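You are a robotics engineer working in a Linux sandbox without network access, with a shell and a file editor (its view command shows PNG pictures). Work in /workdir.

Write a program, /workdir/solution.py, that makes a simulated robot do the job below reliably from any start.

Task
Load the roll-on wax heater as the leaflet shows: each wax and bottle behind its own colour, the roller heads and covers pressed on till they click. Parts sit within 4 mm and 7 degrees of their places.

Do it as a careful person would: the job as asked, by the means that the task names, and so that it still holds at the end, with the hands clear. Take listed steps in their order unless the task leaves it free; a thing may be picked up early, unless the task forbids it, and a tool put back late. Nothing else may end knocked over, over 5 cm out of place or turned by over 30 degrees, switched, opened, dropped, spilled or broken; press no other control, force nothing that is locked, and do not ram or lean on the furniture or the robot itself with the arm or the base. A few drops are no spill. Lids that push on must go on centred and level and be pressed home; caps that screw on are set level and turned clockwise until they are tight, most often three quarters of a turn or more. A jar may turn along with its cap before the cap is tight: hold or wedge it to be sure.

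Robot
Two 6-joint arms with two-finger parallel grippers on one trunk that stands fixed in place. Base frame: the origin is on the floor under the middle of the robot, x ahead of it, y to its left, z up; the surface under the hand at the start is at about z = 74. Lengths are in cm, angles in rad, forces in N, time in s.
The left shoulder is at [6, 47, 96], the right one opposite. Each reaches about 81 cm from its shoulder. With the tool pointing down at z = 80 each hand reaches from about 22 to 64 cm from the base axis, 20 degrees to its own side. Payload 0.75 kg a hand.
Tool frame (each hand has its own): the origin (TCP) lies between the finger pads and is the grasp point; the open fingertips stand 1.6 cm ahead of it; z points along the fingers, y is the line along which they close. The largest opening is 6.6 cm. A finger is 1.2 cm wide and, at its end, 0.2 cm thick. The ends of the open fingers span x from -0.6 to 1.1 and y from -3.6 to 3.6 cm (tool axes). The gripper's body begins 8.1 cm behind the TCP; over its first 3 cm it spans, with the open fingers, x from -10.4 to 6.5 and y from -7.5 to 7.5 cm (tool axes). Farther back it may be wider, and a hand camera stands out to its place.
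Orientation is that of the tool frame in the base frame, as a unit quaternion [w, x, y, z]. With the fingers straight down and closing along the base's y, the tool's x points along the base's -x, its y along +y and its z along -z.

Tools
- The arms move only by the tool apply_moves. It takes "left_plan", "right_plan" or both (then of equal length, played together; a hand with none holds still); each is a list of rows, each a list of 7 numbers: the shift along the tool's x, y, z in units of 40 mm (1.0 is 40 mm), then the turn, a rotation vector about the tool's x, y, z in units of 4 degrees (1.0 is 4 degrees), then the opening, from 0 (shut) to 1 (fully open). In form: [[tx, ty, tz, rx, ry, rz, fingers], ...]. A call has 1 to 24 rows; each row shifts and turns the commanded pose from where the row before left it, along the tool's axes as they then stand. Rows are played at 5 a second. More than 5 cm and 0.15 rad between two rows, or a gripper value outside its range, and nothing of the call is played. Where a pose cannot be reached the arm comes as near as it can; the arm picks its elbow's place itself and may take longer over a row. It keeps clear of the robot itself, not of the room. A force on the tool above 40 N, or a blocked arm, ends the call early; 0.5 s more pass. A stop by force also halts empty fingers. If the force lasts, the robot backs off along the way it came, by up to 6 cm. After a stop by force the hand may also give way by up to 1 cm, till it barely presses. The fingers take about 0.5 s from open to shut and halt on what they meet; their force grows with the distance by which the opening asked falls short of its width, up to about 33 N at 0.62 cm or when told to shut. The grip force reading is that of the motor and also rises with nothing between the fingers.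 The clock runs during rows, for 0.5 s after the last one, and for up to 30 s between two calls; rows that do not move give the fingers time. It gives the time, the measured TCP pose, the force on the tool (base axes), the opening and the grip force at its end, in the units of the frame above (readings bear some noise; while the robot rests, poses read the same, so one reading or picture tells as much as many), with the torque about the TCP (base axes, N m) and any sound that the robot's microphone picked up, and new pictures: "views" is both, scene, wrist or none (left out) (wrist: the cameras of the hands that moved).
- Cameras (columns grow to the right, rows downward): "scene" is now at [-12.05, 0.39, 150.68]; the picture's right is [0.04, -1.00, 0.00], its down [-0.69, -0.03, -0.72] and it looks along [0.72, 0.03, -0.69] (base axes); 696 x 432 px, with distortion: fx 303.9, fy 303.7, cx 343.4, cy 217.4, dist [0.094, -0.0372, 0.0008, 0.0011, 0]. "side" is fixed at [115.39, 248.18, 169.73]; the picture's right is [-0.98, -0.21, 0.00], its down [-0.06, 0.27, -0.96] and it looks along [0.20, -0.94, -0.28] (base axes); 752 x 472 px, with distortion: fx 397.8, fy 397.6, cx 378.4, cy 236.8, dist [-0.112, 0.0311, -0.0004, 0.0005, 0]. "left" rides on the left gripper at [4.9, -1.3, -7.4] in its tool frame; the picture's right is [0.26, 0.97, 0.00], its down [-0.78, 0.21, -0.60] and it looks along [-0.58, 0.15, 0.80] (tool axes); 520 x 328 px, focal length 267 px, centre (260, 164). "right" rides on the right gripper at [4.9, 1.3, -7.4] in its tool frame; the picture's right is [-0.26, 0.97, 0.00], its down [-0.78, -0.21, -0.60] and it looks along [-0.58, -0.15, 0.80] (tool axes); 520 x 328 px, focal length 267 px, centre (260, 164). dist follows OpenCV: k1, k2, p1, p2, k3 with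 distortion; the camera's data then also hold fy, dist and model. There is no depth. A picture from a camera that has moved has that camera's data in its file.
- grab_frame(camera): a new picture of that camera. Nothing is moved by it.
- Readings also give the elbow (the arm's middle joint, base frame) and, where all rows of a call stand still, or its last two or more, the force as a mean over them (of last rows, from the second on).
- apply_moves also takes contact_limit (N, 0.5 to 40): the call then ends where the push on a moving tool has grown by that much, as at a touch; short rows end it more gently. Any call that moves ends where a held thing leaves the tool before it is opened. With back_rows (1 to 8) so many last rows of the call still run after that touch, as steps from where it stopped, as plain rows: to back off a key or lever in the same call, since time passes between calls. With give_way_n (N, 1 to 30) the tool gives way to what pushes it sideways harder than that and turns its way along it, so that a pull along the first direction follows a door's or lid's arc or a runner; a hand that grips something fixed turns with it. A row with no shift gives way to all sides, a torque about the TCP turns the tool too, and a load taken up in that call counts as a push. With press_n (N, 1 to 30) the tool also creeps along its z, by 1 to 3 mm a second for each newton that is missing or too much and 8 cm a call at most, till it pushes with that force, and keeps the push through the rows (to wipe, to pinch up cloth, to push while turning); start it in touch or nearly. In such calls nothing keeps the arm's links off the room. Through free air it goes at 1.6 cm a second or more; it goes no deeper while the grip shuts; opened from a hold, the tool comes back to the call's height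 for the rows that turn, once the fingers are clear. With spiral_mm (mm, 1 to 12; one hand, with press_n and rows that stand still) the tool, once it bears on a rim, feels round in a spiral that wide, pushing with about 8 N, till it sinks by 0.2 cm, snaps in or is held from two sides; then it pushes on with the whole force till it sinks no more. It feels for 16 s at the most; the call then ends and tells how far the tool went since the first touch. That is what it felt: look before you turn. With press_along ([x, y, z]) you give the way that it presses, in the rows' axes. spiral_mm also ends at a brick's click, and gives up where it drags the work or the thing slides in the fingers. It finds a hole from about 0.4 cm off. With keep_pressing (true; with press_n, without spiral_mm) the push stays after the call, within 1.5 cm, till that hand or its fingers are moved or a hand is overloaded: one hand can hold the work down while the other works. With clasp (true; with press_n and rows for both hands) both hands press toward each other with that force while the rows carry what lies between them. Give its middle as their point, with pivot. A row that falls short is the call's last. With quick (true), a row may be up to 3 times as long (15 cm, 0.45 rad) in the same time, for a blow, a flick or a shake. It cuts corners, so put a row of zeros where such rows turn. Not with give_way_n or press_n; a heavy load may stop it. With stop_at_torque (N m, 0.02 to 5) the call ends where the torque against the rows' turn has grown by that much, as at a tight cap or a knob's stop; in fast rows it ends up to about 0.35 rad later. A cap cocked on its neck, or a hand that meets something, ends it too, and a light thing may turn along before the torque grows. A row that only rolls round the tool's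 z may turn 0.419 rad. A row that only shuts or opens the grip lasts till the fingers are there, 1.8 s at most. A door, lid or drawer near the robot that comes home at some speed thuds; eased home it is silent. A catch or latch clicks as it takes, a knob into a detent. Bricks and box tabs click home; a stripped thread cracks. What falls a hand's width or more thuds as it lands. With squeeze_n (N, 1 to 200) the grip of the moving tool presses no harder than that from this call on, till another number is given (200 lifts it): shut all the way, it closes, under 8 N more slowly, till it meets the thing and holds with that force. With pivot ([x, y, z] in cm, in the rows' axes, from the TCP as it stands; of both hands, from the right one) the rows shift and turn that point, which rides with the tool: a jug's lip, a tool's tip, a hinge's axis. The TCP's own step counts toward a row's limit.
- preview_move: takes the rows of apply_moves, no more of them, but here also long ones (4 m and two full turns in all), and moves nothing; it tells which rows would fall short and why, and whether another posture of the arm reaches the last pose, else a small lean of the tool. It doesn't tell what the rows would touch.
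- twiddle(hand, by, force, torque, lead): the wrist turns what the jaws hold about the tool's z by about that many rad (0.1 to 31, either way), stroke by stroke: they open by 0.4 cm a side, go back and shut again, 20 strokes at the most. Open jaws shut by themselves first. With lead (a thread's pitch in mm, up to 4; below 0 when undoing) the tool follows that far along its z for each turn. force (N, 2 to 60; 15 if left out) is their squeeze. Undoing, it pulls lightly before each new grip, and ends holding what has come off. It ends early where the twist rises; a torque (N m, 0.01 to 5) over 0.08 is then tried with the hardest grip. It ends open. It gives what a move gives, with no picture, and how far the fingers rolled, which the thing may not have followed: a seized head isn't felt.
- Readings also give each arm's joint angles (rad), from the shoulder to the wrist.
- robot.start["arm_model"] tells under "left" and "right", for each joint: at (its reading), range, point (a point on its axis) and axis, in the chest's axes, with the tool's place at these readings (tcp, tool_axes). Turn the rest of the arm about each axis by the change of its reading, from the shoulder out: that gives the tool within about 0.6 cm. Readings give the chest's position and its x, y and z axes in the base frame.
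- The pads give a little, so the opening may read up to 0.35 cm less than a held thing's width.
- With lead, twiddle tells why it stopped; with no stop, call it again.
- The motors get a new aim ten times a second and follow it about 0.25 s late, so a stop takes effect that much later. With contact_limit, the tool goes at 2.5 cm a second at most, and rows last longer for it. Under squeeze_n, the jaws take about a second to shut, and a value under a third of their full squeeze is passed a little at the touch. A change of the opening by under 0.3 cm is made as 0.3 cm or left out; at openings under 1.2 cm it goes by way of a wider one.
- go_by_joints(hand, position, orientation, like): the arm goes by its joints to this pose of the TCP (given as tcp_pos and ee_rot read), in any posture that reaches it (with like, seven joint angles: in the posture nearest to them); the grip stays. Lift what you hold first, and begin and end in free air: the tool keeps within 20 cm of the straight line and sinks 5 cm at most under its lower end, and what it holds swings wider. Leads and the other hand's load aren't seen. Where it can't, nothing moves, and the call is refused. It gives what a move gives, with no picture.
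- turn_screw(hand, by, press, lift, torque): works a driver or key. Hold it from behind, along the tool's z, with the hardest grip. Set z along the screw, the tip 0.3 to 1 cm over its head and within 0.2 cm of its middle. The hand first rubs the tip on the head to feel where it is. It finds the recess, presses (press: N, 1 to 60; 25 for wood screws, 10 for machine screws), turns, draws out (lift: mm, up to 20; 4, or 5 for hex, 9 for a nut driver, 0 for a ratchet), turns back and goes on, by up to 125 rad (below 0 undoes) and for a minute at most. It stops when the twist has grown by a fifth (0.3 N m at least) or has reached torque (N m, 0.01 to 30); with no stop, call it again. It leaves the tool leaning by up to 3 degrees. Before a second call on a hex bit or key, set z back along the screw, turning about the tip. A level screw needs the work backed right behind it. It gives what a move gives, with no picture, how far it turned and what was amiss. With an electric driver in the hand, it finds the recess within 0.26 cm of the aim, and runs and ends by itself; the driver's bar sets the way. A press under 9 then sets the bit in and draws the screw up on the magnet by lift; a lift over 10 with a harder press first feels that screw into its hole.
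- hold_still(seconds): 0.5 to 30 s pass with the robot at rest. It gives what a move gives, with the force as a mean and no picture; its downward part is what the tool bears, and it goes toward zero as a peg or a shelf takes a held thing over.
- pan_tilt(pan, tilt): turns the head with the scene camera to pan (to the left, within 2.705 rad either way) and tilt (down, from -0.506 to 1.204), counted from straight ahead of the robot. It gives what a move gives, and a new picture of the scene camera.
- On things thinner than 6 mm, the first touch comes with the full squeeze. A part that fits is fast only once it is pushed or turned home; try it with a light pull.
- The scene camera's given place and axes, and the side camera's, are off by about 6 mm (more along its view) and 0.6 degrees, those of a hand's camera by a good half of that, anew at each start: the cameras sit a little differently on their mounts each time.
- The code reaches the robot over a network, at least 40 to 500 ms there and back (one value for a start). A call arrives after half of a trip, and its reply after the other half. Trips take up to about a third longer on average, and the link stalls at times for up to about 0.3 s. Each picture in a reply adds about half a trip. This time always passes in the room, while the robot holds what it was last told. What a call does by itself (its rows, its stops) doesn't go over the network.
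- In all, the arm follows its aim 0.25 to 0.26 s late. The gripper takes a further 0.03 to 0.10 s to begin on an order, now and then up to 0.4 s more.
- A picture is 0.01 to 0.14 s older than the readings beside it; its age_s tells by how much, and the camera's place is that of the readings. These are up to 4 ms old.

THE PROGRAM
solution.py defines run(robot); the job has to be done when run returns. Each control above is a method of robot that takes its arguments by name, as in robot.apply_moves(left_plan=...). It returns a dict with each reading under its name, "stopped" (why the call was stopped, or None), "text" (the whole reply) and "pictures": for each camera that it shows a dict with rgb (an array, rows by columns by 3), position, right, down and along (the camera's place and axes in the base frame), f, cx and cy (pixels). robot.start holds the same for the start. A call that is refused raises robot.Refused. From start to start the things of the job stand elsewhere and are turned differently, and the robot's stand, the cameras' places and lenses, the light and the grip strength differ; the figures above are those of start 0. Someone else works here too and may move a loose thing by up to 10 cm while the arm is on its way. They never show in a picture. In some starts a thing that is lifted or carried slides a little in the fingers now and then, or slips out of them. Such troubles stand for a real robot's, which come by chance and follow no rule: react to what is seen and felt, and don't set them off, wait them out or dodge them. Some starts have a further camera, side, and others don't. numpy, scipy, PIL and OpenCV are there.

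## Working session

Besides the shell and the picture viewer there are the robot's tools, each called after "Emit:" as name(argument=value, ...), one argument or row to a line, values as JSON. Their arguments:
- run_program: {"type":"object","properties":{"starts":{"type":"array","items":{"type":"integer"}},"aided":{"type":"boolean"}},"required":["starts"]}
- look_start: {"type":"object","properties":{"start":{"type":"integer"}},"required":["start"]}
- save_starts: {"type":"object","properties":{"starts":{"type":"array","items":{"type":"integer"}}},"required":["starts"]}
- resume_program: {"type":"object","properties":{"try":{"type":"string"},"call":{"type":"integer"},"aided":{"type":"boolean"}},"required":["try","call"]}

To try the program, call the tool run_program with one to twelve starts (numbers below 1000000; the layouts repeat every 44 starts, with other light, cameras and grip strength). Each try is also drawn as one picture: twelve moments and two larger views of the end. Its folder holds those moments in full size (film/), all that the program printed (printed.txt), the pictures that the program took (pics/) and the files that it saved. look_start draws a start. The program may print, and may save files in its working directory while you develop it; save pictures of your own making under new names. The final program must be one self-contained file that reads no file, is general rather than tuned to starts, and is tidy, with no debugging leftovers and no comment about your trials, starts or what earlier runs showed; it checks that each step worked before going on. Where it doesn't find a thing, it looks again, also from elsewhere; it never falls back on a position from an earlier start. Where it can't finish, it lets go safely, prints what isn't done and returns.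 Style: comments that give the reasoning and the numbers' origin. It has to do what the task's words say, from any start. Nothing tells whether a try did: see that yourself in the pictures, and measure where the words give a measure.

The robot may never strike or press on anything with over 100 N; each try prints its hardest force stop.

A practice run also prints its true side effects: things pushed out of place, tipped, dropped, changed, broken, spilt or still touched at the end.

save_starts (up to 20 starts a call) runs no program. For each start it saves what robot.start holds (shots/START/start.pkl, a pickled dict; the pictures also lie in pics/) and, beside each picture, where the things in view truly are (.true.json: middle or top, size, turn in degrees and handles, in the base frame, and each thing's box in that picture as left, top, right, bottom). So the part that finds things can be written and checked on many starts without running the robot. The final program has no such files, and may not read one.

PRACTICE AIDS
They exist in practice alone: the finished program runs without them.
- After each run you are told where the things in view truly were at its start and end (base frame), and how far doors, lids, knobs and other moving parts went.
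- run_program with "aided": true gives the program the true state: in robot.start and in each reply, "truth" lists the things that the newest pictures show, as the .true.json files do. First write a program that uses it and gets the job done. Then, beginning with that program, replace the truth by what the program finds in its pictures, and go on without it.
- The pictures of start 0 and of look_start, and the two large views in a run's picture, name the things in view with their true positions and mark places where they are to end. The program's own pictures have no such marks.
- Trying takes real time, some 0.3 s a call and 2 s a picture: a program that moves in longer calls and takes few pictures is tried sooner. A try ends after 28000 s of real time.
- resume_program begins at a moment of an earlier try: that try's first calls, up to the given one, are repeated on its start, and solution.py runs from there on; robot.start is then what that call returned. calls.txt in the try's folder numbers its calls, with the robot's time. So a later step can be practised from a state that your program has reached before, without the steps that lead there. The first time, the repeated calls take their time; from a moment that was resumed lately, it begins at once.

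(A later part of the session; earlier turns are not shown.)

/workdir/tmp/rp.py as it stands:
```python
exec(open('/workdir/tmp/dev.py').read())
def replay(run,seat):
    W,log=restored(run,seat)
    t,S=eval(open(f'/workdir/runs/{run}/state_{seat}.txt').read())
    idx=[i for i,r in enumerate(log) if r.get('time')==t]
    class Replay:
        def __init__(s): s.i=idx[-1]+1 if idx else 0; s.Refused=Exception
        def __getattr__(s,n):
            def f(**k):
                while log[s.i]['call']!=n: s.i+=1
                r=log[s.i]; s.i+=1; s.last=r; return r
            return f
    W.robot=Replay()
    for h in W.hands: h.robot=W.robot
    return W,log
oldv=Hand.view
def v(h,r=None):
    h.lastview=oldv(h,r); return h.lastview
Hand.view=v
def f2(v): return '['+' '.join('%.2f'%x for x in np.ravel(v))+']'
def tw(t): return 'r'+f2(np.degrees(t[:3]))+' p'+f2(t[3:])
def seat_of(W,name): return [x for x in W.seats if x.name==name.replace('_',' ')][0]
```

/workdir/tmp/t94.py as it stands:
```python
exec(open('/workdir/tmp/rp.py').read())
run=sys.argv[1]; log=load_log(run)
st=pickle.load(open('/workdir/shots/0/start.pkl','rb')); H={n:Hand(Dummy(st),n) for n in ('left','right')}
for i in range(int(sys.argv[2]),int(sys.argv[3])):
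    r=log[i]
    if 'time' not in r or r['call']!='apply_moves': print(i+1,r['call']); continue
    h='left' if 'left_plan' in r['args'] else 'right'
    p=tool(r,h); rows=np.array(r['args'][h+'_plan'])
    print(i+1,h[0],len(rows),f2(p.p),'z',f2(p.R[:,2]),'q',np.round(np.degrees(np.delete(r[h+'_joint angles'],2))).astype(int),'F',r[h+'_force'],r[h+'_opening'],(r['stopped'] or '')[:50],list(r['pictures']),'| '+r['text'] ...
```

```bash
cd /workdir; grep -n "" runs/043_start4414/debug.txt | sed -n '/SEAT honey cartridge/,/#273/p' | cut -c1-220 | head -90
```

```text
101:#159 SEAT honey cartridge t 439.2 cpu 80
102:  #159 seize plan right [57.97 -24.00 79.76] lean 0 tool tilt 18 w 2.4/4.2 true [58.0, -24.0, 79.7] tilt 0 yaw -85.0
103:  #160 confirm True r[-0.01 0.06 0.07] p[0.10 0.03 -0.00] err [0.00 0.01 -0.22] [-0.13 0.77 -0.31]
104:  #161 confirm True r[-0.02 -0.28 -0.52] p[0.01 0.01 -0.02] err [0.00 -0.01 -0.17] [-0.57 1.01 -0.05]
105:      #164 r miss r[-0.27 0.75 -0.12] p[-0.10 -0.06 -0.63] F [1.10 0.40 -2.60] w 2.33 
106:      #166 r miss r[0.09 -0.35 0.40] p[-0.20 0.27 -0.20] F [-2.20 -4.30 -1.10] w 2.33 
107:      #167 r miss r[-0.32 -0.95 0.50] p[-0.10 0.11 -0.06] F [-3.10 -7.40 -2.30] w 2.33 
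108:   #170 v2 mid [-6.83 0.84 17.24] foot [-6.82 1.01 11.94] yaw 2.0 lean 1.8 sup 0.80/193 true mid [-6.96 0.97 17.30] yaw 1 tilt 2 | chg r[0.24 -0.90 0.98] p[0.15 -1.28 -0.35]
109:      #171 r miss r[-1.12 -0.34 0.20] p[0.06 0.10 -0.85] F [4.00 8.10 0.30] w 2.33 
110:      #172 r miss r[-0.14 0.04 -0.08] p[-0.14 0.18 -0.24] F [3.10 6.60 -1.50] w 2.33 
111:      #173 r miss r[0.04 0.14 0.35] p[-0.24 0.19 -0.04] F [3.20 7.80 -1.10] w 2.33 
112:      #174 r miss r[-0.21 0.13 -0.14] p[-0.25 -0.00 -0.13] F [3.10 6.20 -1.80] w 2.33 
113:      #175 r miss r[0.29 0.05 0.42] p[-0.17 0.02 0.20] F [-0.50 0.20 -2.20] w 2.33 
114:   #176 v1 mid [-8.00 0.64 15.92] foot [-8.04 0.65 10.62] yaw 1.2 lean 0.4 sup 0.77/97 true mid [-8.17 0.73 16.00] yaw 0 tilt 0 | chg r[0.15 -0.19 0.10] p[0.01 -0.07 0.08]
115:      #177 r miss r[-0.02 -0.15 -0.00] p[0.05 0.04 0.21] F [4.30 8.30 1.00] w 2.33 
116:      #178 r miss r[1.24 -0.51 -0.24] p[0.09 0.11 1.51] F [1.20 2.90 7.10] w 2.33 
117:      #179 r miss r[1.48 -0.59 -0.25] p[0.09 0.08 1.49] F [1.50 2.90 7.40] w 2.33 
118:      #180 r miss r[1.48 -0.59 -0.25] p[0.10 0.07 1.50] F [1.60 3.70 6.00] w 2.33 
119:      #181 r miss r[1.40 -0.56 0.08] p[0.08 0.04 1.52] F [-2.40 -5.80 -2.70] w 2.33 
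120:      #182 r miss r[1.23 -0.55 0.00] p[0.08 0.04 1.50] F [-1.90 -5.30 -3.30] w 2.33 
121:      #183 r miss r[1.23 -0.55 0.00] p[0.08 0.05 1.50] F [-2.40 -4.60 -1.80] w 2.33 
122:      #184 r miss r[1.23 -0.55 0.00] p[0.09 0.05 1.50] F [-2.10 -4.90 -1.50] w 2.33 
123:      #185 r miss r[1.23 -0.55 0.00] p[0.09 0.05 1.50] F [-2.70 -5.00 -1.40] w 2.33 
124:      #186 r miss r[1.23 -0.55 0.00] p[0.09 0.06 1.50] F [-1.80 -4.70 -1.80] w 2.33 
125:      #187 r miss r[1.23 -0.55 0.00] p[0.09 0.06 1.50] F [-3.30 -3.70 -1.40] w 2.33 
126:      #188 r miss r[1.23 -0.55 0.00] p[0.09 0.06 1.50] F [-1.80 -4.20 -1.20] w 2.33 
127:      #189 r miss r[1.23 -0.55 0.00] p[0.09 0.07 1.50] F [-1.50 -3.40 -0.90] w 2.33 
128:      #190 r miss r[1.23 -0.55 0.00] p[0.09 0.07 1.50] F [-2.30 -4.10 -1.50] w 2.33 
129:      #191 r miss r[1.23 -0.55 0.00] p[0.09 0.07 1.50] F [-2.40 -4.60 -0.40] w 2.33 
130:      #192 r miss r[1.23 -0.55 0.00] p[0.09 0.07 1.50] F [-2.30 -2.90 -1.20] w 2.33 
131:      #193 r miss r[1.23 -0.55 0.00] p[0.10 0.08 1.50] F [-1.60 -3.90 -0.40] w 2.33 
132:      #194 r miss r[1.23 -0.55 0.00] p[0.10 0.08 1.49] F [-2.30 -3.00 -0.30] w 2.33 
133:      #195 r miss r[1.23 -0.55 0.00] p[0.10 0.09 1.50] F [1.50 2.50 3.10] w 2.33 
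134:      #196 r miss r[1.40 -0.56 0.08] p[0.10 0.09 1.50] F [0.80 1.10 3.70] w 2.33 
135:      #197 r miss r[1.40 -0.56 0.08] p[0.10 0.09 1.50] F [0.90 1.80 3.60] w 2.33 
136:      #198 r miss r[1.40 -0.56 0.08] p[0.09 0.09 1.50] F [0.20 2.00 2.40] w 2.33 
137:      #199 r miss r[1.40 -0.56 0.08] p[0.07 0.09 1.51] F [0.80 1.70 3.20] w 2.33 
138:      #200 r miss r[1.40 -0.56 0.08] p[0.07 0.09 1.50] F [0.80 1.00 2.80] w 2.33 
139:      #201 r miss r[1.40 -0.56 0.08] p[0.07 0.09 1.50] F [1.10 1.70 2.80] w 2.33 
140:      #202 r miss r[1.40 -0.56 0.08] p[0.07 0.09 1.50] F [1.00 0.70 1.80] w 2.33 
141:      #203 r miss r[0.83 -0.61 -0.17] p[-0.00 -0.02 0.99] F [-1.80 -2.40 -3.40] w 2.33 
142:      #204 r miss r[-0.09 -0.25 0.04] p[0.12 -0.11 0.01] F [0.90 1.70 -3.40] w 2.33 
143:   #207 v2 mid [-8.03 0.87 17.41] foot [-7.90 0.88 12.11] yaw 1.4 lean 1.4 sup 0.71/198 true mid [-8.05 1.12 17.80] yaw 0 tilt 1 | chg r[-2.21 0.61 0.77] p[-0.22 -0.10 0.04]
144:      #208 r miss r[-0.35 -0.05 0.11] p[0.10 -0.18 -0.30] F [2.80 6.60 -1.90] w 2.33 
145:      #209 r miss r[0.30 0.12 0.06] p[0.11 0.13 0.19] F [3.10 7.90 -1.70] w 2.33 
146:      #210 r miss r[0.38 0.10 -0.28] p[-0.01 -0.02 0.05] F [3.20 7.60 0.40] w 2.33 
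147:      #211 r miss r[1.31 -0.72 0.14] p[0.25 0.06 1.05] F [0.80 1.20 3.90] w 2.33 
148:      #212 r miss r[0.80 -0.28 -0.43] p[0.12 0.03 0.82] F [-0.50 -0.30 8.40] w 2.33 
149:   #215 v2 mid [-7.85 0.64 16.74] foot [-7.99 0.82 11.45] yaw 1.2 lean 2.4 sup 0.68/194 true mid [-7.95 1.12 16.50] yaw -2 tilt 1 | chg r[0.46 -1.60 1.05] p[-0.19 -0.04 0.27]
150:      #216 r miss r[0.79 0.10 0.03] p[-0.13 0.15 1.08] F [0.50 -1.80 10.30] w 2.33 
151:   #219 v2 mid [-8.18 0.83 15.70] foot [-8.24 0.81 10.40] yaw -0.1 lean 0.7 sup 0.64/202 true mid [-8.24 1.33 16.50] yaw -3 tilt 2 | chg r[-0.11 -0.07 -0.03] p[0.05 -0.06 -1.02]
152:      #220 r miss r[0.35 -0.12 0.37] p[-0.10 0.11 0.03] F [2.30 5.80 4.00] w 2.33 
153:   #223 v2 mid [-8.76 1.32 15.79] foot [-8.77 1.31 10.49] yaw -0.9 lean 0.2 sup 0.60/200 true mid [-8.15 1.23 16.40] yaw -2 tilt 2 | chg r[-0.21 0.20 -1.43] p[0.49 0.62 0.10]
154:      #224 r miss r[0.77 0.51 0.13] p[-0.76 0.41 0.70] F [-1.30 1.00 13.90] w 2.33 
155:      #225 r miss r[0.69 0.56 0.31] p[-0.79 0.42 0.69] F [-1.70 0.30 17.10] w 2.33 
156:      #226 r miss r[-0.80 0.33 0.62] p[-0.85 0.57 0.61] F [0.50 2.30 11.70] w 2.33 
157:      #227 r miss r[-0.58 0.30 -0.35] p[0.16 -0.15 0.20] F [-3.00 -5.50 -3.70] w 2.33 
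158:   #230 v2 mid [-7.96 -0.27 17.41] foot [-7.98 -0.39 12.11] yaw 1.3 lean 1.4 sup 0.65/205 true mid [-8.10 0.22 17.80] yaw -1 tilt 2 | chg r[1.67 0.66 0.70] p[-0.43 -0.25 0.45]
159:      #231 r miss r[-0.97 0.25 -0.61] p[0.28 -0.12 -0.41] F [3.40 7.20 -2.00] w 2.33 
160:      #232 r miss r[-0.40 0.26 -0.20] p[0.14 -0.11 -0.37] F [2.90 5.70 -2.40] w 2.33 
161:      #233 r miss r[0.09 0.05 0.09] p[0.16 -0.07 -0.00] F [4.00 9.40 -1.40] w 2.33 
162:      #234 r miss r[0.42 -0.26 -0.05] p[0.03 -0.06 0.26] F [3.70 9.60 -0.80] w 2.33 
163:      #235 r miss r[0.10 0.20 0.19] p[-0.03 0.04 0.24] F [4.10 8.00 -0.40] w 2.33 
164:   #238 v2 mid [-8.13 0.70 15.48] foot [-8.11 0.70 10.18] yaw 0.9 lean 0.2 sup 0.67/201 true mid [-8.05 1.22 16.40] yaw -2 tilt 1 | chg r[-0.27 -0.33 0.30] p[-0.08 0.05 -0.40]
165:      #239 r miss r[-0.15 0.05 -0.06] p[-0.06 0.12 -0.01] F [4.50 8.60 -1.00] w 2.33 
166:   #242 v2 mid [-7.90 1.00 16.03] foot [-7.94 0.96 10.73] yaw 0.1 lean 0.5 sup 0.69/199 true mid [-7.84 1.31 16.50] yaw -2 tilt 2 | chg r[0.41 0.23 -0.35] p[0.18 -0.10 0.37]
167:      #243 r miss r[-0.05 -0.07 0.00] p[0.02 0.18 0.24] F [3.20 7.30 -1.40] w 2.33 
168:   #246 v2 mid [-8.26 0.64 15.48] foot [-8.22 0.67 10.18] yaw 0.7 lean 0.6 sup 0.67/203 true mid [-8.15 1.13 16.30] yaw -2 tilt 1 | chg r[-0.47 -0.28 0.59] p[-0.19 0.05 -0.40]
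169:      #247 r miss r[0.90 -0.07 0.11] p[-0.24 0.08 0.97] F [2.60 6.10 3.80] w 2.33 
170:      #248 r miss r[0.92 -0.08 0.19] p[-0.29 0.07 0.96] F [1.70 4.90 3.30] w 2.33 
171:      #249 r miss r[1.64 -0.63 0.00] p[-0.36 0.08 0.85] F [-1.00 0.70 11.50] w 2.33 
172:      #250 r miss r[-0.41 0.26 -0.03] p[0.18 -0.05 0.33] F [-2.40 -5.20 -4.10] w 2.33 
173:   #253 v2 mid [-7.92 0.65 17.18] foot [-8.00 0.66 11.88] yaw 0.8 lean 0.9 sup 0.60/206 true mid [-7.94 1.32 17.90] yaw -2 tilt 2 | chg r[-0.46 0.23 0.57] p[-0.07 -0.21 0.11]
174:      #254 r miss r[-1.39 0.68 -0.05] p[0.21 -0.03 -0.83] F [3.30 5.80 -0.90] w 2.33 
175:      #255 r miss r[-1.06 0.24 -0.38] p[0.28 -0.08 -0.84] F [3.50 5.50 -1.80] w 2.33 
176:      #256 r miss r[-0.58 0.02 -0.09] p[0.22 -0.09 -0.55] F [4.50 9.10 -1.60] w 2.33 
177:      #257 r miss r[0.01 -0.03 -0.27] p[0.15 0.07 -0.08] F [1.80 3.80 -2.40] w 2.33 
178:      #258 r miss r[0.01 0.07 0.08] p[-0.11 0.09 -0.17] F [3.00 7.90 -1.30] w 2.33 
179:   #261 v2 mid [-8.17 0.71 15.45] foot [-8.15 0.67 10.15] yaw 0.7 lean 0.5 sup 0.66/200 true mid [-8.05 1.22 16.30] yaw -2 tilt 2 | chg r[-0.27 0.37 -0.28] p[-0.00 0.01 -0.04]
180:      #262 r miss r[0.49 -0.08 -0.07] p[-0.13 0.06 0.93] F [-0.80 -0.80 5.60] w 2.33 
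181:      #263 r miss r[0.83 -0.12 0.17] p[-0.21 0.03 0.92] F [0.70 3.30 11.90] w 2.33 
182:      #264 r miss r[0.02 0.02 2.18] p[-0.29 0.37 0.84] F [-4.40 -8.50 6.80] w 2.33 
183:      #265 r miss r[-0.00 0.19 -0.13] p[0.18 0.07 0.55] F [-2.30 -6.20 -4.10] w 2.33 
184:!!! honey cartridge: the cartridge does not go in
185:      #266 r miss r[-0.00 0.06 -0.32] p[0.15 0.31 0.45] F [-0.30 -0.20 -4.40] w 2.33 
186:      #268 r miss r[-0.20 -0.09 -0.58] p[0.53 0.18 0.22] F [1.60 1.90 -3.90] w 2.33 
187:      #269 r miss r[1.41 -1.84 -0.89] p[1.46 0.52 2.98] F [0.00 -1.10 18.90] w 2.33 
188:      #270 r miss r[3.85 -3.74 -0.63] p[1.84 1.05 5.25] F [1.10 0.70 31.00] w 2.34 
189:  #271 TROUBLE the right arm: stopped in row 7 (right hand): the force on the tool changed by as much as was asked 
190:      #272 r miss r[-0.23 0.01 -0.13] p[-0.02 -0.12 -0.05] F [-0.10 0.80 0.50] w 6.6 
```

```bash
cd /workdir; python3 tmp/t94.py 043_start4414 174 205 | cut -c1-260; sed -n '175,184p' runs/043_start4414/calls.txt | cut -c1-400
```

```text
175 r 6 [28.23 9.52 95.34] z [-0.02 0.33 -0.95] q [ 66  43  45   9  74 -27] F [-0.5, 0.2, -2.2] 2.33  [] 
176 grab_frame
177 r 12 [28.53 9.58 94.09] z [-0.02 0.32 -0.95] q [ 65  44  47   9  73 -27] F [4.3, 8.3, 1.0] 2.33  [] 
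178 r 4 [28.55 9.66 94.10] z [-0.02 0.34 -0.94] q [ 65  43  49  10  71 -28] F [1.2, 2.9, 7.1] 2.33  [] 
179 r 2 [28.55 9.63 94.09] z [-0.01 0.35 -0.94] q [ 65  43  49  10  70 -28] F [1.5, 2.9, 7.4] 2.33  [] 
180 r 2 [28.56 9.62 94.09] z [-0.01 0.35 -0.94] q [ 65  43  49  10  70 -28] F [1.6, 3.7, 6.0] 2.33  [] 
181 r 2 [28.54 9.59 94.11] z [-0.02 0.34 -0.94] q [ 65  43  49  10  70 -28] F [-2.4, -5.8, -2.7] 2.33  [] 
182 r 2 [28.54 9.59 94.11] z [-0.02 0.34 -0.94] q [ 65  43  49  10  70 -28] F [-1.9, -5.3, -3.3] 2.33  [] 
183 r 2 [28.54 9.60 94.11] z [-0.02 0.34 -0.94] q [ 65  43  49  10  70 -28] F [-2.4, -4.6, -1.8] 2.33  [] 
184 r 2 [28.55 9.60 94.11] z [-0.02 0.34 -0.94] q [ 65  43  49  10  70 -28] F [-2.1, -4.9, -1.5] 2.33  [] 
185 r 2 [28.55 9.60 94.11] z [-0.02 0.34 -0.94] q [ 65  43  49  10  70 -28] F [-2.7, -5.0, -1.4] 2.33  [] 
186 r 2 [28.55 9.61 94.11] z [-0.02 0.34 -0.94] q [ 65  43  49  10  70 -28] F [-1.8, -4.7, -1.8] 2.33  [] 
187 r 2 [28.55 9.61 94.11] z [-0.02 0.34 -0.94] q [ 65  43  49  10  70 -28] F [-3.3, -3.7, -1.4] 2.33  [] 
188 r 2 [28.55 9.61 94.11] z [-0.02 0.34 -0.94] q [ 65  43  49  10  70 -28] F [-1.8, -4.2, -1.2] 2.33  [] 
189 r 2 [28.55 9.62 94.11] z [-0.02 0.34 -0.94] q [ 65  43  49  10  70 -28] F [-1.5, -3.4, -0.9] 2.33  [] 
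190 r 2 [28.55 9.62 94.11] z [-0.02 0.34 -0.94] q [ 65  43  49  10  70 -28] F [-2.3, -4.1, -1.5] 2.33  [] 
191 r 2 [28.55 9.62 94.11] z [-0.02 0.34 -0.94] q [ 65  43  49  10  70 -28] F [-2.4, -4.6, -0.4] 2.33  [] 
192 r 2 [28.55 9.62 94.11] z [-0.02 0.34 -0.94] q [ 65  43  49  10  70 -28] F [-2.3, -2.9, -1.2] 2.33  [] 
193 r 2 [28.56 9.63 94.11] z [-0.02 0.34 -0.94] q [ 65  43  49  10  70 -28] F [-1.6, -3.9, -0.4] 2.33  [] 
194 r 2 [28.56 9.63 94.10] z [-0.02 0.34 -0.94] q [ 65  43  49  10  70 -28] F [-2.3, -3.0, -0.3] 2.33  [] 
195 r 2 [28.56 9.64 94.10] z [-0.02 0.34 -0.94] q [ 65  43  49  10  70 -28] F [1.5, 2.5, 3.1] 2.33  [] 
196 r 2 [28.56 9.64 94.10] z [-0.02 0.34 -0.94] q [ 65  43  49  10  70 -28] F [0.8, 1.1, 3.7] 2.33  [] 
197 r 2 [28.56 9.64 94.10] z [-0.02 0.34 -0.94] q [ 65  43  49  10  70 -28] F [0.9, 1.8, 3.6] 2.33  [] 
198 r 2 [28.55 9.64 94.10] z [-0.02 0.34 -0.94] q [ 65  43  49  10  70 -28] F [0.2, 2.0, 2.4] 2.33  [] 
199 r 2 [28.53 9.64 94.11] z [-0.02 0.34 -0.94] q [ 65  43  49  10  70 -28] F [0.8, 1.7, 3.2] 2.33  [] 
200 r 2 [28.53 9.64 94.11] z [-0.02 0.34 -0.94] q [ 65  43  49  10  70 -28] F [0.8, 1.0, 2.8] 2.33  [] 
201 r 2 [28.53 9.64 94.11] z [-0.02 0.34 -0.94] q [ 65  43  49  10  70 -28] F [1.1, 1.7, 2.8] 2.33  [] 
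202 r 2 [28.53 9.64 94.11] z [-0.02 0.34 -0.94] q [ 65  43  49  10  70 -28] F [1.0, 0.7, 1.8] 2.33  [] 
203 r 2 [28.46 9.53 95.10] z [-0.01 0.33 -0.94] q [ 65  43  47   9  73 -27] F [-1.8, -2.4, -3.4] 2.33  [] 
204 r 5 [28.58 9.42 96.80] z [-0.01 0.33 -0.94] q [ 65  43  44   9  76 -27] F [0.9, 1.7, -3.4] 2.33  [] 
205 grab_frame
175 483.3 s apply_moves
176 483.4 s grab_frame
177 487.4 s apply_moves
178 488.8 s apply_moves
179 489.8 s apply_moves
180 490.9 s apply_moves
181 491.9 s apply_moves
182 492.9 s apply_moves
183 493.9 s apply_moves
184 494.9 s apply_moves
```

```bash
cd /workdir; cat src/d_arm.py src/e_eye.py
```

```text
# -------------------------------------------------------------------- arms
DOWN = np.diag([-1.0, 1.0, -1.0])
WIDEST = 6.6


class Trouble(Exception):
    """A step did not go as it should."""


class Contact(Trouble):
    """A move was ended by the force on the tool."""


class Arm:
    """One arm. Poses given to it are true ones; it allows for the errors of its readings.

    Joints, in rad: waist, upper arm from the vertical, bend of the elbow, forearm roll, wrist
    pitch, tool roll. The last three meet in one point, so the joints follow in closed form."""
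    # The ranges of robot.start["arm_model"] with a margin. Below 25 degrees of bend the elbow is
    # too near its full stretch, and below 20 degrees of pitch the two rolls fall in line.
    LOWEST = np.radians([-120, -60, 25, -165, 20, -168])
    HIGHEST = np.radians([120, 78, 150, 165, 122, 168])
    # Friction holds each joint this far short of its command (rad, going down and going up),
    # and the motors give way by this stiffness (N cm per rad). Both are read off the readings.
    LAG = np.array([[-2, -14, -7, -3, -3, -4], [2, 7, 6, 3, 4, 4]]) / 1000
    STIFFNESS = np.array([60, 240, 220, 25, 110, 10]) * 100.0
    # The longest step of a row (cm, rad): within the limits of apply_moves, and gentle to a load.
    STRIDE, SWING = 3.0, 0.12

    def __init__(self, robot, name):
        self.robot, self.name = robot, name
        self.side = 1 if name == "left" else -1
        model = robot.start["arm_model"][name]
        points = np.array(model["point"] + [model["tcp"]]) + robot.start["chest position"]
        self.shoulder = points[1]
        self.upper, self.fore, self.hand = np.linalg.norm(np.diff(points[[1, 3, 5, 7]], axis=0), axis=1)
        self.note(robot.start)
        self.command = self.aim = self.read
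        self.fingers, self.clicked, self.adrift = 1.0, False, 0
        self.lag, self.trim, self.trimmed = np.zeros(6), np.zeros(6), 0
        self.error = (np.zeros(3), np.eye(3))
        self.errors = [(self.joints(self.read), self.error)]

    def note(self, reply):
        w, x, y, z = reply[self.name + "_ee_rot"]
        self.read = Pose(reply[self.name + "_tcp_pos"], Rotation.from_quat([x, y, z, w]).as_matrix())
        self.width = reply[self.name + "_opening"]
        self.force = np.array(reply[self.name + "_force"], float)

    def wrist(self, pose):
        return pose.p - self.hand * pose.R[:, 2]

    def joints(self, pose):
        way = self.wrist(pose) - self.shoulder
        span = np.linalg.norm(way)
        waist, slope = np.arctan2(way[1], way[0]), np.arccos(way[2] / span)
        upper, fore = (slope + s * np.arccos(min((a * a + span * span - b * b) / (2 * a * span), 1))
                       for s, a, b in ((-1, self.upper, self.fore), (1, self.fore, self.upper)))
        wrist = Rotation.from_euler("ZY", [waist, fore]).inv() * Rotation.from_matrix(pose.R)
        return np.r_[waist, upper, fore - upper, wrist.as_euler("ZYZ")]

    def forward(self, q):
        """The tool's pose at these joints, and how its twist follows from their changes."""
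        upper, fore = Rotation.from_euler("ZY", [[q[0], q[1]], [q[0], q[1] + q[2]]]).as_matrix()
        R = fore @ Rotation.from_euler("ZYZ", q[3:]).as_matrix()
        elbow = self.shoulder + self.upper * upper[:, 2]
        wrist = elbow + self.fore * fore[:, 2]
        tool = Pose(wrist + self.hand * R[:, 2], R)
        axes = np.array([EZ, upper[:, 1], upper[:, 1], fore[:, 2], fore @ (-np.sin(q[3]), np.cos(q[3]), 0), R[:, 2]])
        levers = tool.p - np.array([self.shoulder, self.shoulder, elbow, wrist, wrist, wrist])
        return tool, np.c_[axes, np.cross(axes, levers)].T

    def leeway(self, pose, error=None):
        """How many degrees are left at this true pose to the joint that is nearest to its limit."""
        q = self.joints(self.as_read(pose, error))
        return np.degrees(np.minimum(q - self.LOWEST, self.HIGHEST - q).min())

    def reaches(self, pose, spare=0.0):
        return self.leeway(pose) > spare

    def nearest(self, pose):
        """This true pose, with each joint brought into its range."""
        return self.as_true(self.forward(np.clip(self.joints(self.as_read(pose)), self.LOWEST, self.HIGHEST))[0])

    def recalled(self, pose):
        """The readings' error (shift, turn in tool axes) as seen in the likest posture; newer wins."""
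        q = self.joints(pose)
        ages = np.arange(len(self.errors))[::-1]
        gaps = [np.linalg.norm(q - known) for known, _ in self.errors] + 0.15 * ages / (ages + 5.0)
        return self.errors[np.argmin(gaps)][1]

    def learn(self, view):
        """Keeps the error of the readings that a fitted picture of this hand shows."""
        self.error = (view.frame.p - view.read.p, view.read.R.T @ view.frame.R)
        self.errors.append((self.joints(view.read), self.error))

    def as_true(self, pose):
        return Pose(pose.p + self.error[0], pose.R @ self.error[1])

    def as_read(self, pose, error=None):
        shift, twist = error or self.error
        return Pose(pose.p - shift, pose.R @ twist.T)

    @property
    def pose(self):
        return self.as_true(self.read)

    def between(self, a, b, stride):
        """Poses from a to b. The wrist goes straight, which keeps it within reach; the tool turns
        as it would by even steps of the joints, which keeps those within their ranges."""
        qa, qb, wa, wb = self.joints(a), self.joints(b), self.wrist(a), self.wrist(b)
        turning = np.linalg.norm(b.twist_from(a)[:3]) > 0.5 or np.abs(qb - qa).max() > 2.5
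        for count in range(1, 200):
            poses = [a]
            for s in np.arange(1, count + 1) / count:
                R = self.forward(qa + s * (qb - qa))[0].R if turning else a.moved(s * b.twist_from(a)).R
                poses.append(Pose(wa + s * (wb - wa) + self.hand * R[:, 2], R))
            steps = np.array([n.twist_from(m) for m, n in zip(poses, poses[1:])])
            if np.all(np.linalg.norm(steps.reshape(-1, 2, 3), axis=2) <= (self.SWING, stride)):
                return poses[1:]

    def play(self, commands, still=0, **options):
        """Commands these poses row by row and rests for `still` rows. Gives the last reply."""
        path = [self.command, *commands]
        path += path[-1:] * still
        rows = [[*map(float, np.r_[step.p, np.degrees(rotvec(step.R))] / 4), float(self.fingers)]
                for step in (a.inverse() * b for a, b in itertools.pairwise(path))]
        self.command, views = path[-1], options.pop("views", "none")
        for first in range(0, len(rows), 24):
            reply = self.robot.apply_moves(**{self.name + "_plan": rows[first:first + 24]}, **options,
                                           views=views if first + 24 >= len(rows) else "none")
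            self.note(reply)
            self.clicked |= any(word in str(reply.get("heard")) for word in ("snap", "click"))
            if reply["stopped"] or "out of reach" in reply["text"]:
                why = reply["stopped"] or "out of reach"
                # A call that ends early leaves the command where the tool is, or level with it on its way.
                self.command, self.aim, self.adrift = self.read, self.read, 2
                row = re.search(r"row (\d+).*on the row's line", why)
                if row and commands:
                    last = min(first + int(row[1]), len(commands))
                    way = unit(path[last].p - path[last - 1].p)
                    self.command = path[last].shifted(way * (way @ (self.read.p - path[last].p)))
                raise (Contact if "force" in why else Trouble)(f"the {self.name} arm: {why.split(';')[0]}")
        return reply

    def catch_up(self):
        """In free air the tool rests within 1.5 cm and 2.5 degrees of its aim. If it is farther off,
        a stop has left the command elsewhere than was thought.

        An empty hand keeps within half of that, which is checked on its next two ways after a stop."""
        miss, share = self.read.twist_from(self.aim), 1.0
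        if self.adrift and self.fingers:
            self.adrift, share = self.adrift - 1, 0.5
        if np.linalg.norm(miss[:3]) > np.radians(2.5) * share or np.linalg.norm(miss[3:]) > 1.5 * share:
            self.command, self.aim = self.command.moved(miss), self.read

    def lead(self, start, aim, push=(0, 0, 0)):
        """The command that brings the tool from `start` to `aim` against the joints' friction,
        and there pushes with the force `push` (N, base axes).

        A joint with less than one step of its encoder to go (1.5 mrad) keeps its present lead."""
        q = self.joints(aim)
        way = q - self.joints(start)
        self.lag = np.select([way < -0.0015, way > 0.0015], self.LAG, self.lag)
        give = self.forward(q)[1][3:].T @ push / self.STIFFNESS
        return self.forward(q + self.lag + give)[0].moved(self.trim)

    def go(self, *poses, stride=STRIDE, push=(0, 0, 0), **options):
        """Moves through these true poses, to within a few millimetres."""
        aims = [self.as_read(pose) for pose in poses]
        if not all(self.reaches(pose, -4) for pose in poses):
            raise Trouble(f"a pose is beyond the {self.name} arm's reach")
        if np.linalg.norm(aims[-1].p - self.read.p) > 15:
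            self.trim, self.trimmed = np.zeros(6), 0
        commands = [self.command]
        for aim in aims:
            start = ([self.aim] + self.between(self.aim, aim, stride))[-2]
            commands += self.between(commands[-1], self.lead(start, aim, push), stride)
            self.aim = aim
        return self.play(commands[1:], still=1, **options)

    def meets(self, *poses, **options):
        """Moves like `go`; gives whether a force ended the move."""
        try:
            self.go(*poses, **options)
        except Contact:
            return True
        return False

    def run_up(self, pose, heading):
        """Poses by which every joint comes to `pose` from the side that it leaves behind when the
        tool goes on along `heading`. So its friction and its play act alike each time."""
        q = self.joints(pose)
        onward = np.r_[np.sign(self.joints(pose.shifted(heading)) - q)[:5], 1]
        back = self.forward(q - onward * (0.004, 0.016, 0.012, 0.005, 0.006, 0.025))[0]
        return back, back, pose

    def settle(self, pose, heading, **options):
        """Comes to a pose in free air, and trims away the mean of the misses so far.

        Each call ends about 1 mm and 0.3 degrees off by chance, so a later miss counts for less."""
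        reply = self.go(*self.run_up(pose, heading), stride=1.0, **options)
        self.trim = self.trim + self.aim.twist_from(self.read) / (self.trimmed + 1.3)
        self.trimmed = min(self.trimmed + 1, 2)
        return reply

    def steady(self, pose):
        """Settles twice from above at a new place, where earlier misses count for little."""
        self.trimmed = 0
        for _ in range(2):
            self.settle(pose, -EZ)

    def feel_round(self):
        """Presses down and lets the robot's spiral search take the held part from a rim into its hole."""
        # A search that has found the hole ends as a stop.
        with suppress(Trouble):
            self.play([], still=2, press_n=9, spiral_mm=4, press_along=list(map(float, -self.pose.R[2])))
            # One that runs out of time leaves the command aside, where it has last led the tool.
            aside = self.read.twist_from(self.aim) * (1, 1, 1, 1, 1, 0)
            self.command, self.aim = self.command.moved(aside), self.aim.moved(aside)

    def pulled_in(self, pose):
        """The pose, shifted level toward the shoulder as far as the arm's length asks."""
        for _ in range(40):
            if self.joints(self.as_read(pose))[2] > self.LOWEST[2] + 0.05:
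                break
            pose = pose.shifted(0.5 * unit((self.shoulder - self.wrist(pose)) * (1, 1, 0)))
        return pose

    def grip(self, width, **options):
        """Sets the opening (cm) and waits for the fingers."""
        self.fingers = np.clip(width / WIDEST, 0, 1)
        return self.play([], still=3, **options)


# ------------------------------------------------------------------- hands
class Hand(Arm):
    """An arm with its camera and with what it holds (`hold` is that part's pose in the tool)."""
    FOREARM = block_shape((7, 7, 33))

    def __init__(self, robot, name):
        super().__init__(robot, name)
        self.mount = self.held = self.hold = self.across = None

    @property
    def grips(self):
        """Whether the opening is the width `across` the part; the pads give by up to 0.35 cm."""
        return -0.5 < self.width - self.across < 0.25 and self.width < WIDEST - 0.1

    def calibrate(self, picture):
        """Finds how the camera really sits on the hand, from the outline of the open fingers."""
        view = View(picture, self.read, sigmas(0.4, 0.4, 0.35, 0.5))
        view.prior, view.mount, results = view.mount, Pose(), []
        fingers = Body(finger_outline(), Pose())
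        # The camera is 9 cm from the fingers: 3 mm along its view shift each of them by 3 pixels.
        for depth in np.linspace(-1.2, 1.2, 9):
            view.frame = view.prior.shifted(depth * view.prior.R[:, 2])
            lock(view, [fingers], reach=1.2, rolls=[0])
            fit([view], [fingers], blurs=(2, 1.3, 0.8))
            results.append((fingers.support, view.frame))
        self.mount = max(results, key=lambda r: r[0])[1]

    def view(self, reply=None):
        """The hand camera's picture in a reply, or a new one."""
        picture = (reply or self.robot.grab_frame(camera=self.name))["pictures"][self.name]
        # The readings are off by degrees, but they place the TCP to 2 or 3 mm.
        view = View(picture, self.read, sigmas(3, 3, 0.25, 0.25))
        view.mount, view.watching = self.mount, False
        view.frame, view.prior = self.pose, Pose(self.read.p, self.pose.R)
        covered = sum(view.patch(view.frame.carry([c for z in (1.7, -5) for c in finger_corners(self.width, side, z)]))
                      for side in (-1, 1))
        view.free = cv2.dilate(covered, np.ones((7, 7), np.uint8)) == 0
        return view

    def facing(self, target):
        """The azimuth from the shoulder to a point."""
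        return np.degrees(np.arctan2(*(target - self.shoulder)[1::-1]))

    def aimed(self, target, azimuth, elevation, distance, below=0):
        """The pose whose camera looks at the target toward this azimuth, from this far above.

        The target then lies `below` degrees from the picture's middle, away from the fingers."""
        ray = turn(EZ, azimuth) @ turn(EY, elevation) @ EX
        # The camera's axis is tipped 36 degrees from the tool's z. It sits to one side: a nearly
        # level ray passes midway between the fingers if it is turned by 9 degrees.
        aside = 9 * self.side * (elevation < 50)
        R = turn(EZ, azimuth - aside) @ turn(EY, elevation - below - 54) @ DOWN
        return Pose(target - distance * ray - R @ self.mount.p, R)

    def bodies(self, pose=None, width=None):
        """The gripper, the forearm and what is held, as they stand now or would at this pose."""
        pose = pose or self.pose
        q = self.joints(pose)
        fore = Rotation.from_euler("ZY", [q[0], q[1] + q[2]]).as_matrix()
        bodies = [Body(gripper_shape(round(width or self.width, 1)), pose),
                  Body(self.FOREARM, Pose(self.wrist(pose) - self.fore * fore[:, 2], fore))]
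        return bodies + ([Body(self.held.shape, pose * self.hold)] if self.held else [])
```

```bash
cd /workdir; grep -n "" runs/043_start4431/debug.txt | sed -n '/SEAT purple bottle/,/SEAT honey cartridge/p' | cut -c1-220 | head -50; echo; grep -n "" runs/043_start4414/debug.txt | sed -n '/SEAT purple bottle/,$p' | grep -v inspect | cut -c1-220 | head -40
```

```text
277:#603 SEAT purple bottle t 2028.7 cpu 533
278:  #603 seize plan right [49.17 -34.52 79.04] lean 0 tool tilt 10 w 3.2/5.0 true [49.2, -34.3, 79.2] tilt 0 yaw -80.0
279:  #605 confirm True r[-0.00 -0.00 5.20] p[0.19 -0.20 0.05] err [-0.00 0.00 -0.15] [-0.29 -3.35 1.93]
280:  #606 confirm True r[-0.00 -0.00 -8.12] p[0.01 0.03 0.06] err [-0.00 0.00 -0.15] [-0.23 -3.42 1.39]
281:  #607 confirm True r[-0.00 -0.01 10.16] p[-0.05 0.02 0.07] err [0.00 0.00 -0.21] [-0.64 -3.40 1.42]
282:  #608 confirm True r[0.00 -0.00 -2.84] p[0.08 -0.04 0.03] err [-0.00 0.00 -0.19] [-0.05 -3.46 1.28]
283:      #611 r miss r[-0.05 0.69 0.00] p[-0.16 0.01 -0.48] F [1.10 1.20 -2.70] w 2.97 
284:      #614 r miss r[-0.35 0.18 0.30] p[-0.24 -0.18 -0.30] F [3.00 2.50 -2.00] w 2.97 
285:      #615 r miss r[-0.73 -0.49 0.45] p[-0.22 -0.74 -0.35] F [0.80 0.80 -1.60] w 2.97 
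286:   #618 v2 mid [15.24 0.50 21.92] foot [15.12 0.42 17.20] yaw 0.4 lean 1.7 sup 0.72/55 true mid [14.80 1.10 21.90] yaw -86 tilt 3 | chg r[2.16 1.40 -0.05] p[-0.16 0.29 0.69]
287:!!! purple bottle: the bottle cannot be brought to its seat in this grip
288:      #622 r miss r[-0.22 -1.03 0.44] p[-0.12 -0.22 -0.45] F [1.10 0.80 1.00] w 2.97 
289:      #623 r miss r[-0.56 -0.70 0.51] p[0.11 -0.35 -0.44] F [-0.70 -0.10 0.50] w 2.97 
290:  #624 TROUBLE the right arm: stopped in row 4 (right hand): the force on the tool changed by as much as was asked 
291:      #625 r miss r[-0.14 0.23 0.13] p[-0.07 -0.01 0.00] F [1.80 0.30 -0.50] w 6.56 
292:  #626 set down [42.00 -9.47 78.72] lean 0
293:  #627-629 inspect [41.71 -9.06 78.95] lean 1 sc 0.77 -> [41.67 -9.39 78.58] lean 1 sup 0.80 true [41.4, -9.0, 78.8] tilt 0 yaw 32.0
294:  #629 seize plan right [41.67 -9.39 78.58] lean 1 tool tilt 9 w 3.2/5.0 true [41.4, -9.0, 78.8] tilt 0 yaw 32.0
295:  #630 confirm True r[-0.00 -0.01 0.04] p[0.12 -0.49 -0.00] err [0.00 -0.00 0.01] [-1.07 -2.70 1.44]
296:  #631 confirm True r[0.00 0.00 -0.06] p[0.08 -0.00 -0.00] err [-0.00 0.00 0.01] [-0.97 -2.75 1.41]
297:      #634 r miss r[-0.68 0.95 0.33] p[-0.30 -0.12 -0.49] F [0.00 0.30 -3.90] w 2.97 
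298:      #635 r miss r[-0.48 -0.52 0.80] p[-0.45 -0.79 -0.22] F [1.10 0.60 0.30] w 2.97 
299:   #639 v2 mid [14.98 -0.38 21.78] foot [15.02 -0.25 17.06] yaw -59.2 lean 1.6 sup 0.81/76 true mid [15.00 -0.10 21.60] yaw -11 tilt 1 | chg r[0.07 -1.01 0.01] p[-0.61 0.42 0.42]
300:      #640 r miss r[-0.36 -0.47 0.71] p[-0.27 -0.61 -0.35] F [0.60 0.90 1.10] w 2.97 
301:      #641 r miss r[-0.30 0.13 0.10] p[-0.04 -0.12 -0.07] F [0.40 0.10 0.90] w 2.97 
302:      #642 r miss r[-0.14 0.14 0.09] p[0.22 -0.16 -0.04] F [0.10 0.40 1.20] w 2.97 
303:      #643 r miss r[-0.24 0.10 -0.56] p[0.18 -0.22 -0.16] F [0.60 -0.40 0.80] w 2.97 
304:      #644 r miss r[0.11 0.05 0.33] p[-0.18 0.07 0.17] F [0.30 0.30 1.50] w 2.97 
305:   #645 v1 mid [14.51 0.76 8.84] foot [14.50 0.72 4.11] yaw -59.7 lean 0.5 sup 0.80/29 true mid [14.50 1.00 8.80] yaw -12 tilt 0 | chg r[0.00 0.44 0.00] p[0.15 0.01 0.10]
306:      #646 r miss r[-0.04 -0.00 0.38] p[-0.02 0.08 -0.04] F [0.20 -0.40 0.20] w 2.97 
307:      #647 r miss r[0.12 -0.16 0.36] p[0.01 0.03 0.15] F [0.40 -1.40 7.10] w 2.97 
308:      #648 r miss r[0.21 -0.08 0.45] p[0.02 0.05 0.15] F [-1.40 -2.00 14.10] w 2.97 
309:      #649 r miss r[0.04 0.07 0.54] p[-0.07 0.02 -0.03] F [2.00 3.70 -3.00] w 2.97 
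310:      #650 r miss r[0.04 0.23 0.55] p[-0.13 -0.03 -0.04] F [2.60 1.30 -2.20] w 4.97 
311:   #654 v2 mid [14.67 0.77 6.15] foot [14.75 0.80 1.43] yaw -59.5 lean 1.0 sup 0.78/61 true mid [14.60 0.90 6.20] yaw -11 tilt 0 | chg r[-0.96 -0.43 0.00] p[0.12 -0.17 -0.04]
312:#654 SEAT honey cartridge t 2183.7 cpu 552

687:#1249 SEAT purple bottle t 6010.2 cpu 2497
688:  #1249 seize plan right [44.12 -24.03 79.05] lean 0 tool tilt 10 w 3.2/5.0 true [44.2, -24.3, 79.2] tilt 0 yaw -80.0
689:  #1251 confirm True r[0.00 -0.00 -0.00] p[0.02 -0.10 0.00] err [-0.00 -0.00 -0.01] [0.61 0.85 -0.10]
690:  #1252 confirm True r[0.00 0.00 5.01] p[0.05 0.01 0.00] err [-0.00 0.00 0.01] [0.82 0.63 -0.07]
691:  #1253 confirm True r[0.00 -0.00 0.00] p[0.01 -0.01 -0.00] err [-0.00 0.00 0.01] [0.71 0.86 -0.08]
692:      #1256 r miss r[-0.22 0.28 -0.14] p[0.02 -0.01 -0.47] F [0.80 0.40 -2.50] w 2.95 
693:      #1259 r miss r[-0.19 0.02 0.06] p[-0.00 0.04 -0.32] F [4.70 2.60 -1.20] w 2.95 
694:      #1260 r miss r[-0.00 -0.69 -0.28] p[0.48 -0.06 -0.06] F [2.10 2.70 -0.70] w 2.95 
695:   #1263 v2 mid [15.26 1.13 22.07] foot [15.26 1.34 17.35] yaw -30.2 lean 2.5 sup 0.76/69 true mid [14.67 1.03 21.90] yaw 63 tilt 3 | chg r[0.05 -1.78 0.07] p[0.05 -0.58 0.56]
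696:!!! purple bottle: the bottle cannot be brought to its seat in this grip
697:      #1266 r miss r[-0.12 -0.86 -0.05] p[0.63 -0.02 0.04] F [2.50 3.30 -1.30] w 2.95 
698:      #1267 r miss r[0.15 -0.86 -0.21] p[0.60 0.13 0.01] F [0.40 0.30 0.70] w 2.95 
699:      #1268 r miss r[0.37 -0.94 -0.70] p[0.75 0.26 -0.00] F [0.80 0.20 1.30] w 2.95 
700:  #1269 TROUBLE the right arm: stopped in row 6 (right hand): the force on the tool changed by as much as was asked 
701:      #1270 r miss r[0.00 0.00 0.00] p[0.00 0.00 0.00] F [0.30 0.50 0.30] w 6.55 
702:  #1271 set down [29.00 -29.00 78.72] lean 0
704:  #1274 seize plan right [28.75 -30.13 78.45] lean 1 tool tilt 11 w 3.2/5.0 true [28.6, -29.8, 78.8] tilt 0 yaw -85.0
705:  #1275 confirm True r[0.01 -0.01 0.16] p[-0.35 0.44 0.01] err [-0.00 0.00 -0.04] [0.34 2.04 -0.11]
706:  #1276 confirm True r[0.00 0.00 -0.15] p[0.12 -0.01 0.01] err [-0.00 0.00 -0.06] [0.93 1.88 -0.00]
707:      #1279 r miss r[-0.25 0.65 0.24] p[0.07 -0.31 -0.10] F [-0.10 -0.40 -2.30] w 2.94 
708:      #1282 r miss r[-0.24 0.60 0.11] p[-0.04 -0.27 -0.18] F [-1.10 -0.60 -0.10] w 2.94 
709:      #1283 r miss r[-0.90 0.21 -0.46] p[0.52 -0.25 -0.82] F [-2.10 -2.90 -1.00] w 2.94 
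710:   #1286 v2 mid [15.38 1.65 21.35] foot [15.35 1.81 16.63] yaw -60.4 lean 2.0 sup 0.75/69 true mid [15.38 1.20 21.20] yaw 48 tilt 3 | chg r[1.34 -2.15 0.04] p[0.58 -0.36 0.60]
711:!!! purple bottle: the bottle cannot be brought to its seat in this grip
712:      #1289 r miss r[0.36 0.90 -0.46] p[0.16 -0.10 -0.41] F [-0.20 1.30 -2.90] w 2.94 
713:#1290 dock [27.44 1.07 74.00] -87.9 [([28.0, 1.1, 75.7], -87.0)]
714:!!! purple bottle: the bottle cannot be brought to its seat in this grip
715:#1293 dock [27.44 1.07 74.00] -87.9 [([28.0, 1.1, 75.7], -87.0)]
716:      #1296 r miss r[-0.04 0.26 -0.84] p[0.27 -0.09 -0.56] F [-1.30 -0.20 -1.10] w 2.94 
717:      #1297 r miss r[-0.55 0.01 -0.66] p[0.42 -0.24 -0.41] F [-2.10 -1.80 -0.30] w 2.94 
718:      #1298 r miss r[-0.53 0.13 -0.80] p[0.30 -0.47 -0.47] F [-0.60 -0.50 0.20] w 2.94 
719:  #1299 TROUBLE the right arm: stopped in row 4 (right hand): the force on the tool changed by as much as was asked 
720:      #1300 r miss r[-0.31 0.55 0.30] p[-0.19 -0.12 0.04] F [1.10 0.10 0.20] w 6.6 
721:  #1301 set down [29.00 -29.00 78.72] lean 0
723:  #1304 seize plan right [29.16 -30.00 78.44] lean 2 tool tilt 11 w 3.2/5.0 true [29.0, -29.6, 78.8] tilt 0 yaw -160.0
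724:  #1305 confirm True r[0.01 0.00 -5.01] p[-0.28 0.38 0.03] err [0.00 0.00 -0.07] [0.97 2.05 0.01]
725:  #1306 confirm True r[0.00 0.00 -0.14] p[0.07 0.08 0.01] err [-0.00 0.00 -0.08] [1.60 1.87 0.12]
726:      #1309 r miss r[0.18 0.18 -0.02] p[0.13 0.08 0.14] F [-0.10 0.20 -3.50] w 2.95 
727:      #1312 r miss r[-0.14 0.23 -0.33] p[0.12 0.09 0.03] F [-1.80 -2.60 0.00] w 2.95 
728:      #1313 r miss r[-1.14 0.33 -0.72] p[0.62 -0.35 -0.63] F [-2.20 -2.30 -0.70] w 2.95 
```

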